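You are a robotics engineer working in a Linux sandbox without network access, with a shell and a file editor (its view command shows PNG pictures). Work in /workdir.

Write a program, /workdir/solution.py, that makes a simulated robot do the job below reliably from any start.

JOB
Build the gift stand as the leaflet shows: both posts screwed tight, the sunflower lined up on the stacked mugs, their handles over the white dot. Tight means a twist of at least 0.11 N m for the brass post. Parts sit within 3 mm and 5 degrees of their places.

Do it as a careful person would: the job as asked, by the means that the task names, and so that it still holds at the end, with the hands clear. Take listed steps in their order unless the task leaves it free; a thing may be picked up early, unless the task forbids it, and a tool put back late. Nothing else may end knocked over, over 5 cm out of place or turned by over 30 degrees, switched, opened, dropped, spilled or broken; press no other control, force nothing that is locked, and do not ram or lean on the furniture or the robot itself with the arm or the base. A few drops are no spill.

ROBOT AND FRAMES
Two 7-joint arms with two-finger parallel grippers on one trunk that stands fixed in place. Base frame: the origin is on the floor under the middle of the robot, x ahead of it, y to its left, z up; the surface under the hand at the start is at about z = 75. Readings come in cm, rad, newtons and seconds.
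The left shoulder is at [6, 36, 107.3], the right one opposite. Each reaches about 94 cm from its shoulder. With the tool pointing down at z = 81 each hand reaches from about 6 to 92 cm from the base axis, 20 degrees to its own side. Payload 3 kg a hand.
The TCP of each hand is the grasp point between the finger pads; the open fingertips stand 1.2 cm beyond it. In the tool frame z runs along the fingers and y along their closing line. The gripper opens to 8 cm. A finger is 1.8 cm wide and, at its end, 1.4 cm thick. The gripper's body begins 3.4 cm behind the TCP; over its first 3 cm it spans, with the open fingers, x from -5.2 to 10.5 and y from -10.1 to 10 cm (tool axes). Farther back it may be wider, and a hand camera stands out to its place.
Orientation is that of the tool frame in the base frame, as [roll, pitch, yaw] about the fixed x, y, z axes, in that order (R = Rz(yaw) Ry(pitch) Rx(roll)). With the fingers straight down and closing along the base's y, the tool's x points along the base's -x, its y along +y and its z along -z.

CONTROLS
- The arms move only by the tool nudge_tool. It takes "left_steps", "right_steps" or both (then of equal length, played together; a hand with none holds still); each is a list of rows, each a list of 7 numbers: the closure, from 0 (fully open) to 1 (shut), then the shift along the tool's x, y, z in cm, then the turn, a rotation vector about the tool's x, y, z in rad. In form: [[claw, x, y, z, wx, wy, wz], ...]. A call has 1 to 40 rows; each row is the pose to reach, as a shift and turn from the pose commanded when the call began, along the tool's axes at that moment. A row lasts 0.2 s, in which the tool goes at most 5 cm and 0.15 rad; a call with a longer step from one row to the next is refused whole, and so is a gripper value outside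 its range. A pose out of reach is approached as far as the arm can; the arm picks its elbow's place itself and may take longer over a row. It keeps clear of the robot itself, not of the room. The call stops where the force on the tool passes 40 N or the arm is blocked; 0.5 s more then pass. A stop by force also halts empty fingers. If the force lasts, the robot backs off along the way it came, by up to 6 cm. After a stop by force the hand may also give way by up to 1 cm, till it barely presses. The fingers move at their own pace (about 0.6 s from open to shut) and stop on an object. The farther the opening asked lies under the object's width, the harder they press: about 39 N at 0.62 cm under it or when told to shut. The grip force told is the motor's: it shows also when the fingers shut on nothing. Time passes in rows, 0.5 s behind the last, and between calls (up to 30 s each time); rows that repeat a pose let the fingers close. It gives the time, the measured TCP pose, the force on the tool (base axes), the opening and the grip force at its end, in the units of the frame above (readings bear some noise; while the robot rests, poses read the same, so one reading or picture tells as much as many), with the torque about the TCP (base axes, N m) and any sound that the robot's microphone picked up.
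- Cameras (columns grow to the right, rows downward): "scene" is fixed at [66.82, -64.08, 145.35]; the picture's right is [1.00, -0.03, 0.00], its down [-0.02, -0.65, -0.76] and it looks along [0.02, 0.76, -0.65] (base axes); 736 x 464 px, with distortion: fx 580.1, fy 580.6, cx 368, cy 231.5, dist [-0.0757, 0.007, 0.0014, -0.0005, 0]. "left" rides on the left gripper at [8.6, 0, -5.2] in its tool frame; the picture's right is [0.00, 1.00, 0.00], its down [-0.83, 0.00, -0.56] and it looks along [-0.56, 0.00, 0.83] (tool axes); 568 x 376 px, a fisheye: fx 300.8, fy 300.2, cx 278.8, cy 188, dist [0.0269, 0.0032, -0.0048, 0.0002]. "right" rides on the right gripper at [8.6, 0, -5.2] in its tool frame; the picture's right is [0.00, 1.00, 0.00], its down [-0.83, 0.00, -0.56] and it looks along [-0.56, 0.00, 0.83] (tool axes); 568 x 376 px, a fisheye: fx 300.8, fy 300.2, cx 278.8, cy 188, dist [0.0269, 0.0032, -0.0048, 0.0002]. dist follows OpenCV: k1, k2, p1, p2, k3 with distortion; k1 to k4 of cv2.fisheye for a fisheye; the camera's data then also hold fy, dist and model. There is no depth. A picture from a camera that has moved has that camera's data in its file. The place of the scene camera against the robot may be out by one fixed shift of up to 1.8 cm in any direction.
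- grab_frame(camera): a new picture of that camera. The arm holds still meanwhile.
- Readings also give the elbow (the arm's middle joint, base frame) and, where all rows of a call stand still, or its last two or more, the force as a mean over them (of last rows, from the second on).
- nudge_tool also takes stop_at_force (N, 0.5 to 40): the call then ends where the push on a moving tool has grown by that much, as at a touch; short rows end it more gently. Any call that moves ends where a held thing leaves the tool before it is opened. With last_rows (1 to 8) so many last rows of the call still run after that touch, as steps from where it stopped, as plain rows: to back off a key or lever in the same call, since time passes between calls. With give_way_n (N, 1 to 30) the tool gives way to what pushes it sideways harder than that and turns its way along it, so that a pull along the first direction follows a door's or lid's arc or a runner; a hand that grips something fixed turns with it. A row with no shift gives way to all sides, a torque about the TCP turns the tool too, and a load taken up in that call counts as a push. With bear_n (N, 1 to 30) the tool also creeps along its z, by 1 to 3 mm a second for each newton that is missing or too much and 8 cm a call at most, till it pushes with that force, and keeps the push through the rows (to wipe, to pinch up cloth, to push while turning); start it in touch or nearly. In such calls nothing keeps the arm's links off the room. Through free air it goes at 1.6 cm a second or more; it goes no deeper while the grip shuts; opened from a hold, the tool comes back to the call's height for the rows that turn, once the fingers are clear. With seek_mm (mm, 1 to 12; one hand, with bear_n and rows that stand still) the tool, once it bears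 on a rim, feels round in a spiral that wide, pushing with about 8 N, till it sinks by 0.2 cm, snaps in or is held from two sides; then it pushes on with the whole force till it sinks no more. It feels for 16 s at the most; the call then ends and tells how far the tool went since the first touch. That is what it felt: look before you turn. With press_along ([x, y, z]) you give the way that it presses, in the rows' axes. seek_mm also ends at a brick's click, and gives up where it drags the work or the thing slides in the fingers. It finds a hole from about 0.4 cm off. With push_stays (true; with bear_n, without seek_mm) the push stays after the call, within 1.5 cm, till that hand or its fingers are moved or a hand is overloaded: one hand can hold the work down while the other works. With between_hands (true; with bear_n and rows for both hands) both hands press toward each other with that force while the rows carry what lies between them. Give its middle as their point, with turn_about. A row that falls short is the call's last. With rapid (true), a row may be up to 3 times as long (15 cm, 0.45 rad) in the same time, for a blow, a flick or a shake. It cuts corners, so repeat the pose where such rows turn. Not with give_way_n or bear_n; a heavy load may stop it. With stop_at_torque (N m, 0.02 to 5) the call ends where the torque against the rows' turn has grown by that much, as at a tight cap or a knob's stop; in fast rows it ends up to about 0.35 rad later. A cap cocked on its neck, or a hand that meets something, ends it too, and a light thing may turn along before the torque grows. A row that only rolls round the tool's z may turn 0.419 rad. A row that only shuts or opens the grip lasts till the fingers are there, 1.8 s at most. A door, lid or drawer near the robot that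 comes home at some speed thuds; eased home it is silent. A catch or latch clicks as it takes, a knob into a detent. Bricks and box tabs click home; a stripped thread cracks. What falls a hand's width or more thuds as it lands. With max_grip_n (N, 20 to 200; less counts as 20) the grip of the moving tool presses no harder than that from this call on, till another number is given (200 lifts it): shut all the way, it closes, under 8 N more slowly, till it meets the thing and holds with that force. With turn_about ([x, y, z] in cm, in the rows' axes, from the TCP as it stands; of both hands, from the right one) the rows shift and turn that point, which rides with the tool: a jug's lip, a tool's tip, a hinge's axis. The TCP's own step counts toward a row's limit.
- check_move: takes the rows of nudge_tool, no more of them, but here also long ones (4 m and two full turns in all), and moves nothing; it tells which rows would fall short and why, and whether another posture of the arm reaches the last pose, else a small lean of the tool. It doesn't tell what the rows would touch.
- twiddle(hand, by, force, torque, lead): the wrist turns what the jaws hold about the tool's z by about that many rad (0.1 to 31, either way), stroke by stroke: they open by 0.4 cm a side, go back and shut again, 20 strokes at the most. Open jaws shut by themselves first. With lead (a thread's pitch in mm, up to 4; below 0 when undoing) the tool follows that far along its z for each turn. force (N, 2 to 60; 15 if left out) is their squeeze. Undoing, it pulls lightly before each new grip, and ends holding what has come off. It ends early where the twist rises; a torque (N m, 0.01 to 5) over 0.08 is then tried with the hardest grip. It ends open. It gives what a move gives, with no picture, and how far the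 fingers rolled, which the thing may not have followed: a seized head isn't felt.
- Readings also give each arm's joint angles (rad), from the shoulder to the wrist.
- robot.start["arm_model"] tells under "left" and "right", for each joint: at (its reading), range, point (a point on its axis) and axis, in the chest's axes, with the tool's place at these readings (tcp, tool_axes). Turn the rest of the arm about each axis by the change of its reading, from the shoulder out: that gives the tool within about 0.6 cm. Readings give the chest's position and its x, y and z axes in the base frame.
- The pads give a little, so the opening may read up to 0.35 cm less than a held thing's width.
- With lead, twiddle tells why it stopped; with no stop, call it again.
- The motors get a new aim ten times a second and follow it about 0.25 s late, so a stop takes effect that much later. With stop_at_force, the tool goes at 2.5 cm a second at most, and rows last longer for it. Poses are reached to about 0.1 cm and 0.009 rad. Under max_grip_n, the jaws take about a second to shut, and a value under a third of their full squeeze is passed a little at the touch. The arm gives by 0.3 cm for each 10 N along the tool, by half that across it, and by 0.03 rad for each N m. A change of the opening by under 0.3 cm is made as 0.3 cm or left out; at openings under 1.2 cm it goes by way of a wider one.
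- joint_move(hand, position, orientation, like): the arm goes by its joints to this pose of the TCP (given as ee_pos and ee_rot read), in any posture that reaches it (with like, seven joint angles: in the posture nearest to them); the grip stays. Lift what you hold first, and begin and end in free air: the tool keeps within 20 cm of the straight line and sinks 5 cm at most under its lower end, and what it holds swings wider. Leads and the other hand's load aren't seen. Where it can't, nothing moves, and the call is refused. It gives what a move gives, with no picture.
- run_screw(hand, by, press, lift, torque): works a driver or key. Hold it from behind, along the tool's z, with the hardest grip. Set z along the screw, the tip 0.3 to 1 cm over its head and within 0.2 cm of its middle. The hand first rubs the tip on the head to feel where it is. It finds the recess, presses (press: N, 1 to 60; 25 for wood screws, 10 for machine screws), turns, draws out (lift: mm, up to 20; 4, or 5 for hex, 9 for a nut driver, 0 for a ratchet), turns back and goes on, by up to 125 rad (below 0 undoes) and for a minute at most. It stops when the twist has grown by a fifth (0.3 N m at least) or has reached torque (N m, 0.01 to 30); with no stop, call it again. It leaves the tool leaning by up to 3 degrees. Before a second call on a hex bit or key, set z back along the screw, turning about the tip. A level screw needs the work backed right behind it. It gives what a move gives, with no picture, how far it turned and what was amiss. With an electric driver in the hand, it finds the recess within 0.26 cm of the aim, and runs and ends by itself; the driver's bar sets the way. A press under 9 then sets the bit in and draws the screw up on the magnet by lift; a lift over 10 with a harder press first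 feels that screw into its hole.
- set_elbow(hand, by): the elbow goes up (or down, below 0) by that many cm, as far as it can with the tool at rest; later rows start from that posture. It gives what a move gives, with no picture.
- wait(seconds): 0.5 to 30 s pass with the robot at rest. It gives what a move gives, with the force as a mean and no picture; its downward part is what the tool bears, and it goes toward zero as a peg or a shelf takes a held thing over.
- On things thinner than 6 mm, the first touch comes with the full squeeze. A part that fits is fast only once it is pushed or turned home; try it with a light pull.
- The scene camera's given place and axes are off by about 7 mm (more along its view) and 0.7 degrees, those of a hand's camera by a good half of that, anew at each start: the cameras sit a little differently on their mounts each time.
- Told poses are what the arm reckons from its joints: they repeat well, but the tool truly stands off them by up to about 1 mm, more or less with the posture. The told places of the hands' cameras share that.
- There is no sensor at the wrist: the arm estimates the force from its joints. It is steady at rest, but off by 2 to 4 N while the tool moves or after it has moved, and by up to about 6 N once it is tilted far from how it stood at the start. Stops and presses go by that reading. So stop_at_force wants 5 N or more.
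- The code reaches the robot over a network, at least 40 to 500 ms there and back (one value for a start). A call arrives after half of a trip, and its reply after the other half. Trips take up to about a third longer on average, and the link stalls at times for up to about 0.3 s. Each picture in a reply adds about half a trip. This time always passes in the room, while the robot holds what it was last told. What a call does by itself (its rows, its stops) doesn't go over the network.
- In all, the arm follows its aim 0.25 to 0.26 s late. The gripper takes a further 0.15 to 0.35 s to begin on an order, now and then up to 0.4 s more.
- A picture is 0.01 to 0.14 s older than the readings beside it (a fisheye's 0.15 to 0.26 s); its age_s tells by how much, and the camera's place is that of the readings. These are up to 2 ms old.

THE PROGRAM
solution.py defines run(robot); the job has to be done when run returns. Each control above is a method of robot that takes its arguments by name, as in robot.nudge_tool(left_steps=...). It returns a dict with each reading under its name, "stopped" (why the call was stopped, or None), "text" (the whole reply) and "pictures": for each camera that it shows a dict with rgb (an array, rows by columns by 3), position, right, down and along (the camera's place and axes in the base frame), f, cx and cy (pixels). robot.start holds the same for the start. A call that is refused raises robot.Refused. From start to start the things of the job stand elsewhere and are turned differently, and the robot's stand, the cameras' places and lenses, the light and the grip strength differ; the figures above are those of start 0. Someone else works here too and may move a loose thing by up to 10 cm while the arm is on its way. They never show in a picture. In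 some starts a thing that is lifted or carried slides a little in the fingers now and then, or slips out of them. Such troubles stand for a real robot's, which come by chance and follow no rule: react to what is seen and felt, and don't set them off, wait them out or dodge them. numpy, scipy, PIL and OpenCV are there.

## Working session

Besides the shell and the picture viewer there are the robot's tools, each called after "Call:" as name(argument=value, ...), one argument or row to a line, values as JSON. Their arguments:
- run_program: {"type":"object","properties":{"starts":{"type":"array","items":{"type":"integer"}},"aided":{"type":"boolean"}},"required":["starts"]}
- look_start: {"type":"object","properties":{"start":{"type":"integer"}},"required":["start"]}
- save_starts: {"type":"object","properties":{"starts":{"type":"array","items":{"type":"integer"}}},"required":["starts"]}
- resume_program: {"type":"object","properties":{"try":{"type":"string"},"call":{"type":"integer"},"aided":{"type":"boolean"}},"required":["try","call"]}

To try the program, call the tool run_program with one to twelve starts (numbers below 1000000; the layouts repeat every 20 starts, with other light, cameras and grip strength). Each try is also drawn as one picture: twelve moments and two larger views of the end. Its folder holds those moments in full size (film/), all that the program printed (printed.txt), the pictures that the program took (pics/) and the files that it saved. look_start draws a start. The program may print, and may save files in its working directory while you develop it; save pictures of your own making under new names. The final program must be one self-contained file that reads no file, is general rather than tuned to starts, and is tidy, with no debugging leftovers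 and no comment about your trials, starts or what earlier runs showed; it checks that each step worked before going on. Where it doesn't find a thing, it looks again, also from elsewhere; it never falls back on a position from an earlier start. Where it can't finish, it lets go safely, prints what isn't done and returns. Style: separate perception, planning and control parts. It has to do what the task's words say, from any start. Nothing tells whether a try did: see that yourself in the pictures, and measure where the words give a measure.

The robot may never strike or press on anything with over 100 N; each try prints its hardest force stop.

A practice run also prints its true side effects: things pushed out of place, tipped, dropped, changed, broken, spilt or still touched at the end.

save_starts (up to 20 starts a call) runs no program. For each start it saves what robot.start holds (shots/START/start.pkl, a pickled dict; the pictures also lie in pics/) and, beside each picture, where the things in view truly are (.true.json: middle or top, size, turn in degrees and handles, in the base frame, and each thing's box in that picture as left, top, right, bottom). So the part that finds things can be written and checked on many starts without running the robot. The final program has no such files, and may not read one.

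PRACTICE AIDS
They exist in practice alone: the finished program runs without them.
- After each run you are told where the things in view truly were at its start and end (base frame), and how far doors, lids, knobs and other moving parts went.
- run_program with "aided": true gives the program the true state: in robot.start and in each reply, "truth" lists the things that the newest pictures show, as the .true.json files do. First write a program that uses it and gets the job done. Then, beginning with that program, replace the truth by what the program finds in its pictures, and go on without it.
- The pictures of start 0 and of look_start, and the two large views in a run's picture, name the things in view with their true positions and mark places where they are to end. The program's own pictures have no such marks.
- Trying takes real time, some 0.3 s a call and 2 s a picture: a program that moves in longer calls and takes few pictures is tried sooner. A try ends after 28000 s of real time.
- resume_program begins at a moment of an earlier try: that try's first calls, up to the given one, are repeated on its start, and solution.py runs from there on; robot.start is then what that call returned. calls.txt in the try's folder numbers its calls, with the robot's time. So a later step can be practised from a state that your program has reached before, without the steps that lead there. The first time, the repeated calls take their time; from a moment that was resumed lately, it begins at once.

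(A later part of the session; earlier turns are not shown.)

```bash
cd /workdir && cat src/g_plan.py
```

```text
# ======================================================================================
# Planning: grasps, and transfers of a part from one place to another
# ======================================================================================

PAD_MIDDLE = 0.25
LEAST_LIFT, HOVER = 3.0, 1.0 + SLIDE_ROOM
POST_HOLD = (0, 0, 18.3)
LEAST_CLEARANCE, AMPLE_CLEARANCE, CLEARANCE_WORTH = 0.1, 0.7, 1.5
HOPELESS = -9.0
IN_PLACE = ((pose(), 0.0),)


@dataclass(eq=False)
class Grasp:
    """The tool's pose in a part's frame, the part's width there, and the openings before and after.

    For a low grasp the fingertips feel their way on down to what the part lies on.
    """
    tool: np.ndarray
    width: float
    opening: float
    release: float
    merit: float
    low: bool = False


def grasp(point, azimuth, pitch, camera_up, widths, merit):
    axes = tool_axes(azimuth * DEG, pitch * DEG, camera_up)
    return Grasp(pose(point - PAD_MIDDLE * axes[:, 2], axes), *widths, merit)


def post_grasp(pitch, camera_up):
    return grasp(POST_HOLD, 0, pitch, camera_up, (2.1, 4.5, 3.4), -0.01 * abs(pitch - 25) - 0.2 * camera_up)


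def mug_grasps():
    """Grasps across the body and, for a mug at the end of the reach, short ones and ones over the handle."""
    for side in (0, 180):
        for azimuth in range(side - 60, side + 61, 10):
            for pitch in (0, 15, 30, 42, 52):
                yield grasp((0, 0, 3.9), azimuth, pitch, True, (5.5, 8.0, 7.0), -0.01 * abs(pitch - 35))
            for pitch in (10, 20, 30):
                yield grasp((0, 0, 3.9), azimuth, pitch, False, (5.5, 8.0, 7.0), -0.3 - 0.01 * abs(pitch - 15))
            for pitch in (45, 52, 60):
                yield grasp(4.1 * Z - 0.55 * heading(azimuth * DEG), azimuth, pitch, True, (5.5, 8.0, 7.0), -0.6)
        for azimuth, pitch in itertools.product((80, 90, 100), (45, 52, 60)):
            yield grasp((0.9, 0, 3.3), side + azimuth, pitch, True, (7.25, 8.0, 8.0), -0.7)


def coaster_grasps():
    """Grasps by the faces at the near corner, and from above by the edges."""
    for (x, z), pitch in itertools.product(((-2.0, 6.35), (-2.8, 6.35), (-2.9, 6.8)), (20, 25, 35, 45, 55)):
        yield grasp((x, 0, z), 0, pitch, True, (0.5, 1.4, 1.3), -0.01 * abs(pitch - 40) - 0.5 * (z - 6.35))
    for azimuth, pitch in itertools.product((-90, 90), (0, 10, 20, 30, 40)):
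        yield grasp((0, 0, 5.9), azimuth, pitch, False, (7.0, 8.0, 7.8), -0.01 * abs(pitch - 10))


def bar_grasps():
    """Grasps across the bar anywhere along it, also with the fingers barely open for a tight spot."""
    for y, (tips, opening) in itertools.product(np.arange(-11, 11.1, 0.5), ((0.2, 4.0), (0.3, 2.9))):
        for pitch, camera_up in [*((up, True) for up in (0, 15, 30, 40)), *((down, False) for down in (0, 10, 20))]:
            height = tips + (FINGER_TIP - PAD_MIDDLE) * np.cos(pitch * DEG) + 0.9 * np.sin(pitch * DEG)
            merit = 0.2 * (opening - 4) - 0.02 * abs(y) - (0.004 if camera_up else 0.01) * pitch
            yield grasp((0, y, height), -90, pitch, camera_up, (2.4, opening, opening), merit)


def spoon_grasps():
    """Grasps by the bowl's faces, at pitches that leave the handle in the camera's sight."""
    for pitch, camera_up in ((22, True), (32, True), (15, False), (25, False), (35, False)):
        for height in (9.3, 9.6):
            merit = -0.01 * abs(pitch - 25) - 0.2 * camera_up + 0.7 * (9.3 - height)
            yield grasp((-0.25, 0, height), 0, pitch, camera_up, (0.4, 1.8, 1.3), merit)


def turns_about_z(count):
    return np.array([upright((0, 0, 0), 2 * np.pi * index / count) for index in range(count)])


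@dataclass
class Seat:
    """On its way down a part meets the rim, then comes to rest, at these heights over its place.

    It goes in when it is off by less than the play. It is lowered to the last height, or till it is stopped,
    and then moved by the sway against the wall toward which it leans.
    """
    rim: float
    rest: float
    play: float
    last: float = -0.5
    sway: float = 0.0


@dataclass
class Handling:
    """How a kind of part is held, which of its poses look alike, and how it is seated on the stand.

    The leeway lists, with their merits, the poses against its place in which it may be let go.
    A coaster is let go leaning a little on a wall: with its foot mid-slot, it leans least whichever way it tips.
    """
    grasps: list
    symmetries: np.ndarray
    seat: Seat
    leeway: tuple = IN_PLACE


TABLE_SEAT = Seat(0.0, 0.0, 0.5)
HANDLING = {
    POST: Handling([post_grasp(pitch, True) for pitch in range(25, 46, 5)], turns_about_z(24),
                   Seat(1.2, 0.4, 0.15, -0.1)),
    MUG: Handling(list(mug_grasps()), turns_about_z(1), Seat(RECESS_DEPTH, 0.0, 0.1)),
    COASTER: Handling(list(coaster_grasps()), turns_about_z(1), Seat(SLOT_DEPTH, 0.0, 0.05, 0.08, 0.13),
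                      [(pose(high * Z, rot(X * lean * DEG)), -high) for high in (0, 0.5) for lean in (-1.7, 1.7)]),
    BAR: Handling(list(bar_grasps()), turns_about_z(2), Seat(1.5, 0.0, 0.1),
                  [(pose(rotation=rot(Y * tilt * DEG)), 0.05 * tilt) for tilt in (0, -3, -6)]),
    SPOON: Handling(list(spoon_grasps()), turns_about_z(1), Seat(7.2, 0.0, 0.18, 0.12))}
COASTER_TURNS = [turned(flip, Y * n * np.pi / 2, COASTER.centre) for flip in turns_about_z(2) for n in range(4)]
LIKE_POSES = {**{shape: handling.symmetries for shape, handling in HANDLING.items()},
              POST: turns_about_z(12), SPOON: turns_about_z(2), COASTER: COASTER_TURNS}
SCREW_GRASPS = [post_grasp(pitch, up) for pitch in (15, 25, 35, 45) for up in (False, True)]


@dataclass
class Access:
    """A way for an arm to get at a part at a site, with the shift from there to the stand-off.

    Against the site, the part is held in the pose held, and settles into the pose alike when it is let go.
    """
    site: object
    arm: Arm
    grasp: Grasp
    held: np.ndarray
    alike: np.ndarray
    retreat: np.ndarray
    score: float

    @property
    def frame(self):
        return self.site.part.frame @ self.held

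    @property
    def tool(self):
        return self.frame @ self.grasp.tool


def ease_at(arm, frames, grasps, lift):
    """For each grasp and frame: the arm's ease at the grasp and with the part lifted."""
    tools = frames[None] @ np.array([one.tool for one in grasps])[:, None]
    return np.minimum(arm.posture(tools).ease, arm.posture(pose(lift * Z) @ tools).ease)


def lift_of(room, part):
    """How far a part must be lifted to be well free of what it stands in or between."""
    return next((height + SLIDE_ROOM for height in np.arange(LEAST_LIFT - SLIDE_ROOM, 9.1, 0.5)
                 if separation(part.at(shifted(part.frame, height * Z)), room.points) > 0.9), LEAST_LIFT)


class Site:
    """Where a part is to be put into a seat, or else taken from, with the ways to get at it by each key (arm, grasp).

    A key counts less for each time that it is among the doubted ones.
    hopes gives the best score that a key can have, as far as is known.
    """

    def __init__(self, room, part, seat=None, leeway=IN_PLACE, grasps=None, symmetries=None, doubted=(), lift=None):
        grasps = grasps or HANDLING[part.shape].grasps
        symmetries = symmetries or HANDLING[part.shape].symmetries
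        self.room, self.part, self.taking, self.leeway = room, replace(part), seat is None, leeway
        self.lift = lift or (seat.rim + HOVER if seat else lift_of(room, part))
        self.seat = seat or Seat(self.lift - HOVER, 0.0, 0.12, 0.05)
        offsets, merits = zip(*leeway)
        self.variants = [(offset @ alike, alike) for offset in offsets for alike in symmetries]
        self.frames, merits = part.frame @ np.array(self.variants)[:, 0], np.repeat(merits, len(symmetries))
        self.scores, self.found = {}, {}
        for arm in ARMS:
            for one, ease in zip(grasps, ease_at(arm, self.frames, grasps, self.lift)):
                if ease.max() > 0:
                    doubts = sum(arm is other and np.allclose(one.tool, old.tool, atol=0.1) for other, old in doubted)
                    merit = merits + one.merit - 0.5 * doubts
                    self.scores[arm, one] = np.where(ease > 0, np.sqrt(np.abs(ease)) + merit, HOPELESS)
        self.hopes = {key: scores.max() + CLEARANCE_WORTH for key, scores in self.scores.items()}

    def access(self, key):
        if key in self.scores and key not in self.found:
            best, scores = None, self.scores[key]
            for index in np.argsort(-scores):
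                if scores[index] > HOPELESS and (best is None or best.score < scores[index] + CLEARANCE_WORTH - 0.1):
                    new = self.examine(*key, index)
                    best = new if new and (best is None or new.score > best.score) else best
            self.found[key], self.hopes[key] = best, best.score if best else HOPELESS
        return self.found.get(key)

    def access_as_held(self, arm, one):
        """The best way, if any, to put the part here with a grasp that was not planned."""
        return Site(self.room, self.part, self.seat, self.leeway, [one]).access((arm, one))

    def examine(self, arm, one, index):
        frame = self.frames[index]
        tool, opening = frame @ one.tool, one.opening if self.taking else one.release
        if separation(Thing("hand", hand_shape(opening), tool), self.room.points, LEAST_CLEARANCE) < LEAST_CLEARANCE:
            return None
        own = self.part.at(frame).surface()

        def clearance(shifts, opening, least, leaving):
            for there in (shifted(tool, shift) for shift in shifts):
                if least > LEAST_CLEARANCE:
                    least = min(least, self.room.clearance(arm, there, opening))
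                    if leaving:
                        apart = separation(arm.parts(there, opening)[0], own, AMPLE_CLEARANCE)
                        least = least if apart > (opening - one.width) / 2 - 0.05 else min(least, apart)
            return least

        least = clearance([0 * Z], opening, AMPLE_CLEARANCE, True)
        least = clearance(np.outer((0.3, 1), self.lift * Z), one.width, least, False)
        best, retreat = LEAST_CLEARANCE, None
        for way in retreats(tool):
            if best < least - 0.03 and arm.posture(shifted(tool, STAND_OFF * way)).ease > 0:
                have = clearance(np.outer((0.8, 2.2, STAND_OFF), way), opening, least, True)
                best, retreat = (have, STAND_OFF * way) if have > best + 0.02 else (best, retreat)
        if retreat is not None:
            score = self.scores[arm, one][index] + CLEARANCE_WORTH * best / AMPLE_CLEARANCE
            return Access(self, arm, one, *self.variants[index], retreat, score)

    def leading(self, count, arms=ARMS):
        """Some of the best accesses."""
        keys = sorted((key for key in self.hopes if key[0] in arms), key=self.hopes.get, reverse=True)
        return list(itertools.islice(filter(None, map(self.access, keys)), count))

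    def best(self):
        """The score of the best access."""
        while self.hopes and (key := max(self.hopes, key=self.hopes.get)) not in self.found:
            self.access(key)
        return max(self.hopes.values(), default=HOPELESS)


@dataclass
class Transfer:
    pick: Access
    put: Access
    score: float


@dataclass
class Move:
    """A part's move to its place, with the best way to make it if there is any."""
    part: Thing
    source: Site
    target: Site
    way: Transfer

    @property
    def score(self):
        return self.way.score if self.way else HOPELESS


def joint_score(*scores):
    return 0.7 * min(scores) + 0.15 * sum(scores) if min(scores) > HOPELESS else HOPELESS


def transfers(source, target):
    """Yields the ways to carry a part between two sites with one grasp, the best first."""
    def hope(key):
        return joint_score(source.hopes.get(key, HOPELESS), target.hopes[key])

    hopes = {key: hope(key) for key in target.hopes if hope(key) > HOPELESS}
    while hopes:
        key = max(hopes, key=hopes.get)
        expected = hopes.pop(key)
        if source.access(key) and target.access(key):
            if hope(key) > expected - 0.05:
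                yield Transfer(source.access(key), target.access(key), hope(key))
            else:
                hopes[key] = hope(key)


def depth_in(area, points):
    return min(cv2.pointPolygonTest(area, (float(x), float(y)), True) for x, y, _ in points)


def free_spots(room, part, area):
    """Upright poses of a part on free table within an area, and how roomy each is."""
    low = room.points[room.points[:, 2] < room.table + 10] * (1, 1, 0)
    places = [np.r_[area.mean(0), 0] + shift for shift in lattice(0.7 * np.ptp(area, axis=0), 2.0)]
    spots = [part.at(pose(place + room.table * Z) @ turn)
             for place in places if depth_in(area, [place]) > 1.5 and np.linalg.norm(low - place, axis=1).min() > 2.5
             for turn in turns_about_z(24)[:24 // len(HANDLING[part.shape].symmetries)]]
    spots = [spot for spot in spots if depth_in(area, apply(spot.frame, part.shape.corners)) > -4]
    space = np.array([separation(spot, room.points, 5) for spot in spots])
    return np.array([spot.frame for spot in spots])[space > 1.3], space[space > 1.3]


def over_free_table(room, area, arm, tool, load):
    """The nearest tool pose from which a load can be lowered onto free table, or else the present one."""
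    height = apply(tool @ load.local, load.shape.corners)[:, 2].min() - room.table
    for shift in sorted(lattice(30, 3.0), key=np.linalg.norm):
        down = shifted(tool, shift - height * Z)
        if depth_in(area, [down[:3, 3]]) > 0 and arm.posture(down).ease > 0.1:
            if room.margins(arm, down, FULL_OPENING, load)[0] > 1:
                return shifted(down, 2 * STAND_OFF * Z)
    return tool


def stopover(source, target, area):
    """The best transfer to a free spot in an area of the table, scored with the way on from there to the target."""
    part, symmetries = source.part, HANDLING[source.part.shape].symmetries
    spots, space = free_spots(target.room, part, area)
    frames, ends = (spots[:, None] @ symmetries).reshape(-1, 4, 4), []
    for site in (source, target):
        hope = np.full(len(spots), HOPELESS)
        for end in site.leading(40):
            ease = ease_at(end.arm, frames, [end.grasp], LEAST_LIFT).reshape(len(spots), -1).max(1)
            score = np.minimum(end.score, CLEARANCE_WORTH + ease + end.grasp.merit) + 0.1 * ease
            hope = np.maximum(hope, np.where(ease > 0.2, score, HOPELESS))
        ends.append(hope)
    hopes, best = np.min(ends, 0) + 0.05 * (np.sum(ends, 0) + space), None
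    for _ in range(40):
        index = np.argmax(hopes)
        if hopes[index] < -5 or best and best.score > hopes[index] - 0.6:
            break
        spot = part.at(spots[index])
        alike = np.linalg.norm((spots - spots[index])[:, :2, (0, 3)] * (8, 1), axis=(1, 2)) < 4.5
        hopes[alike], hopes[index] = hopes[alike] - 0.15, HOPELESS
        onward = next(transfers(Site(target.room, spot), target), None)
        there = onward and next(transfers(source, Site(source.room, spot, TABLE_SEAT)), None)
        if there and not (best and best.score > joint_score(there.score, onward.score)):
            best = replace(there, score=joint_score(there.score, onward.score))
    return best


def stroke_of(site):
    """The accesses along the best clockwise arc, a multiple of 30 degrees long, on which an arm can turn a post."""
    arcs = [(0, [])]
    for (arm, one), scores in site.scores.items():
        rolls = arm.posture(site.frames @ one.tool).roll
        ways = [site.examine(arm, one, index) if score > HOPELESS else None for index, score in enumerate(scores)]
        for start, count in itertools.product(range(len(ways)), (3, 5, 7)):
            indices = start - np.arange(count)
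            arc, haste = [ways[index] for index in indices], np.abs(np.diff(rolls[indices])).max()
            if all(arc) and haste < 0.65:
                arcs.append((min(way.score for way in arc) + 0.3 * count - haste, arc))
    return best_first(arcs)[0][1]


# ======================================================================================
# Planning: getting at a part that has fallen over or is hemmed in, and passing it to the other hand
# ======================================================================================

# Where along a part that lies the fingertips may hold it, how far under its middle they stop, and the widths.
LOW_HOLDS = {POST: ((11.2, 9.7, 12.7, 8.2, 14.2), (0.55, 0.15), (0.92, 2.2, 2.2)),
             SPOON: ((4.2, 3.0, 5.4, 1.8), (0.15,), (0.57, 1.6, 1.6)),
             COASTER: ((3.5, 2.4, 4.6, 1.3, 5.7), (-0.1,), (7.0, 8.0, 8.0))}
MEETING_SPOTS = [(-18, y, 21) for y in (-10, -2, 6)]

# The points within a part that lies over which it may be pressed and dragged, and how far under its top they are.
DRAG_HOLDS = {BAR: ([(0, y, 0.6) for y in range(-10, 11, 2)], 0.6), POST: (np.outer((7, 10, 13), Z), 0.46),
              SPOON: (np.outer((3.0, 5.6, 9.1), Z), 0.29), COASTER: (np.outer((2, 3.5, 5), Z), 0.25)}


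def has_fallen(part):
    return part.shape in LOW_HOLDS and tilt_of(part.frame) > 0.3


def low_grasps(part):
    """Grasps from above for a part that lies, upright or leaning along it."""
    heights, depths, widths = LOW_HOLDS[part.shape]
    for turn in COASTER_TURNS[:2] if part.shape is COASTER else [pose()]:
        x, y, _ = -(part.frame @ turn)[2, :3]
        down = np.arctan2(y, 0 if part.shape is COASTER else x)
        for height, depth, lean, camera_up in itertools.product(heights, depths, range(-45, 46, 15), (False, True)):
            tips = (FINGER_TIP - PAD_MIDDLE) * np.cos(lean * DEG) + 0.9 * abs(np.sin(lean * DEG))
            merit = 0.3 + 0.5 * (depth - depths[0]) - 0.1 * abs(height - heights[0]) - 0.012 * abs(lean)
            one = grasp(height * Z + (depth - tips) * heading(down), down / DEG, 90 + lean, camera_up, widths, merit)
            yield replace(one, tool=turn @ one.tool, low=True)


def source_of(room, part, doubted=()):
    """The site from which a part is to be taken."""
    if has_fallen(part):
        return Site(room, part, grasps=list(low_grasps(part)), symmetries=[pose()], doubted=doubted)
    return Site(room, part, doubted=doubted)


def comfort(arm, tools):
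    """How well an arm holds its hand in each of some poses: with ease, and pointing rather down."""
    ease, lean = arm.posture(tools).ease, np.arccos(np.clip(-tools[:, 2, 2], -1, 1))
    return np.where(ease > 0.3, np.sqrt(np.abs(ease)) - 0.5 * lean ** 2, HOPELESS)


def offers(arm, centre):
    """Tool poses in free air in which an arm holds something out toward the other one."""
    choices = itertools.product(MEETING_SPOTS, range(-75, 76, 25), (15, 30, 45, 60, 75), range(0, 360, 30))
    tools = np.array([pose(centre + spot, tool_axes((azimuth - 90 * arm.sign) * DEG, lean * DEG) @ rot(Z * roll * DEG))
                      for spot, azimuth, lean, roll in choices])
    return tools[comfort(arm, tools) > HOPELESS]


def meetings(room, centre, arm, part, held, targets):
    """Yields, as (tool pose, transfer), the ways for an arm to pass a part on to one of some targets, the best first.

    held is the arm's grasp, and the transfer is the other arm's.
    """
    def giving(tool):
        """The arm as it lets go, and lastly its hand once that has drawn back."""
        return padded([*arm.parts(tool, held.release), arm.parts(tool @ pose(-STAND_OFF * Z), held.release)[0]])

    taker, = (other for other in ARMS if other is not arm)
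    tools = offers(arm, centre)
    load, giver = part.at(inverse(held.tool)), surface_of(giving(held.tool)[::3])
    frames, merits = tools @ load.local, comfort(arm, tools)

    @lru_cache(None)
    def options_for(one):
        found = []
        for alike in LIKE_POSES[part.shape]:
            hands = [Thing("hand", hand_shape(one.opening), alike @ one.tool @ pose(-back * Z)) for back in (0, 2, 5)]
            if (apart := min(separation(hand, giver, 1.0) for hand in hands)) > LEAST_CLEARANCE:
                scores = merits + apart + np.min([comfort(taker, frames @ hand.frame) for hand in hands[::2]], 0)
                scores -= 0.7 * np.linalg.norm(frames[:, :2, 2], axis=1) * (part.shape is POST)
                found += [(scores[index], index, alike) for index in np.argsort(-scores)[:4]]
        return found

    options = [(score + put.score, index, alike, put) for target in targets for put in target.leading(6, [taker])
               for score, index, alike in options_for(put.grasp) if score > -3]
    for score, index, alike, put in best_first(options)[:30]:
        if np.all(room.margins(arm, tools[index], FULL_OPENING, load) > (1.9, 6)):
            site = Site(room.including(giving(tools[index])), part.at(frames[index]),
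                        grasps=[put.grasp], symmetries=[alike], lift=0.1)
            if pick := site.access((taker, put.grasp)):
                yield tools[index], Transfer(pick, put, score)


def rescue_of(source, centre, targets):
    """The best access, if any, to a part that lies, from which it can be passed on to one of some targets."""
    ways = []
    for arm in ARMS:
        picks = sorted(source.leading(12, [arm]), key=lambda pick: -pick.score)
        passed = ((pick, way) for pick in picks
                  for _, way in meetings(source.room, centre, arm, source.part, pick.grasp, targets))
        ways += [(2 * pick.score + way.score, pick) for pick, way in itertools.islice(passed, 1)]
    return next((pick for _, pick in best_first(ways)), None)


@dataclass
class Drag:
    """Shut fingertips bear on a part at this tool pose, and draw it along by the shift."""
    arm: Arm
    tool: np.ndarray
    shift: np.ndarray


def presses(room, part, shift):
    """Yields the drags that shift a part, as (score, drag). A spoon is best pushed by its collar, the rest pulled."""
    points, height = DRAG_HOLDS[part.shape]
    length = part.frame[:3, 1 if part.shape is BAR else 2]
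    azimuths = np.arctan2(length[1], length[0]) + np.pi / 2 * np.arange(1, 5, 2 if part.shape is BAR else 1)
    for arm, azimuth, point, lean in itertools.product(ARMS, azimuths, apply(part.frame, points), range(-20, 21, 5)):
        axes = tool_axes(azimuth, lean * DEG)
        tool = pose(point + height * Z - FINGER_TIP * axes[:, 2], axes)
        path = [shifted(tool, share * shift) for share in np.linspace(0, 1, 7)]
        path += [shifted(end, rise * Z) for end in (path[0], path[-1]) for rise in (2, STAND_OFF)]
        if arm.posture(np.array(path)).ease.min() > 0.3:
            least = min(room.clearance(arm, there, 0.0) for there in path)
            lead = np.dot(point - part.centre, unit(shift)) * (-0.1 if part.shape is SPOON else 0.03)
            if least > LEAST_CLEARANCE:
                yield min(least, 1.0) + lead - 0.015 * abs(lean), Drag(arm, tool, shift)


def drag_of(room, part, area):
    """The shortest drag, if there is one, that draws a hemmed-in part that lies level to where it is well grasped."""
    if part.shape is BAR:
        shifts = lattice((0, 12), 1.0, X, part.frame[:3, 1])
    else:
        shifts = lattice(12, 1.0) if has_fallen(part) and abs(part.frame[2, 2]) < 0.2 else []
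    snug = min(separation(part, room.points), 0) - 0.1
    for shift in sorted(shifts, key=np.linalg.norm)[1:]:
        path = [part.at(shifted(part.frame, share * shift)) for share in (1, 0.75, 0.5, 0.25)]
        if depth_in(area, [path[0].centre]) > 3 and all(separation(there, room.points) > snug for there in path):
            if source_of(room, path[0]).best() > 1.5:
                for _, drag in best_first(presses(room, part, shift)):
                    return drag


# ======================================================================================
# Planning: where to look from
# ======================================================================================

CAMERA_DIP, VIEW_CLEARANCE = 56, 4.0

# Where the hands' cameras look over the kit from: the eye's place from the base, azimuth, pitch, camera up.
SURVEYS = {
    "left": [((-20, 8, 29), -15, 0, False), ((-6, 18, 30), -105, 0, False),
             ((-2, 14, 35), -10, 34, True), ((-16, 10, 32), -10, 34, True)],
    "right": [((-24, -24, 29), 30, 0, False), ((-10, -34, 31), 100, 0, False),
              ((-2, -12, 36), 15, 34, True), ((-15, -10, 33), 15, 34, True)]}


def lookout(arm, eye, azimuth, pitch, camera_up):
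    """The tool pose that puts the camera at the eye, turned off the azimuth as far as the arm needs."""
    turns = [tool_axes((azimuth + off) * DEG, pitch * DEG, camera_up) for off in (0, 10, -10, 20, -20, 35, -35)]
    tools = [pose(eye - axes @ CAMERA[:3, 3], axes) for axes in turns]
    return max(tools, key=lambda tool: min(arm.posture(tool).ease, 0.3))


def vantages(arm, room, blockers, points, direction):
    """Yields clear tool poses from which an arm's camera sees some points along a direction, the best first."""
    scored = []
    for azimuth, dip, distance in itertools.product(range(-150, 151, 15), (22, 32, 45, 60), (24, 32, 42)):
        axes = tool_axes(azimuth * DEG, (CAMERA_DIP - dip) * DEG, False)
        sight = axes @ CAMERA[:3, 2]
        eye = points.mean(0) - distance * sight
        tool = pose(eye - axes @ CAMERA[:3, 3], axes)
        if (ease := arm.posture(tool).ease) > 0.25:
            shown = 1 - np.any([thing.hides(eye, points) for thing in blockers], axis=0).mean()
            scored.append((shown + 0.7 * abs(sight @ direction) + 0.3 * min(ease, 0.7) - 0.012 * distance, tool))
    for _, tool in best_first(scored):
        apart = min(separation(part, room.points, VIEW_CLEARANCE) for part in arm.parts(tool, FULL_OPENING))
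        if apart >= VIEW_CLEARANCE and room.margins(arm, tool, FULL_OPENING)[1] > TRAVEL_MARGINS[1]:
            yield tool


def parking(arm, tool):
    """A pose out of the other arm's and the fixed camera's way, with the hand rolled much as it is."""
    roll = np.clip(arm.coordinates(tool)[5], 0, np.pi)
    position = np.array([46, 41 * arm.sign, 106])
    return pose(position, arm.unrolled(position, (0, 0)) @ rot(Z * arm.sign * roll))
```

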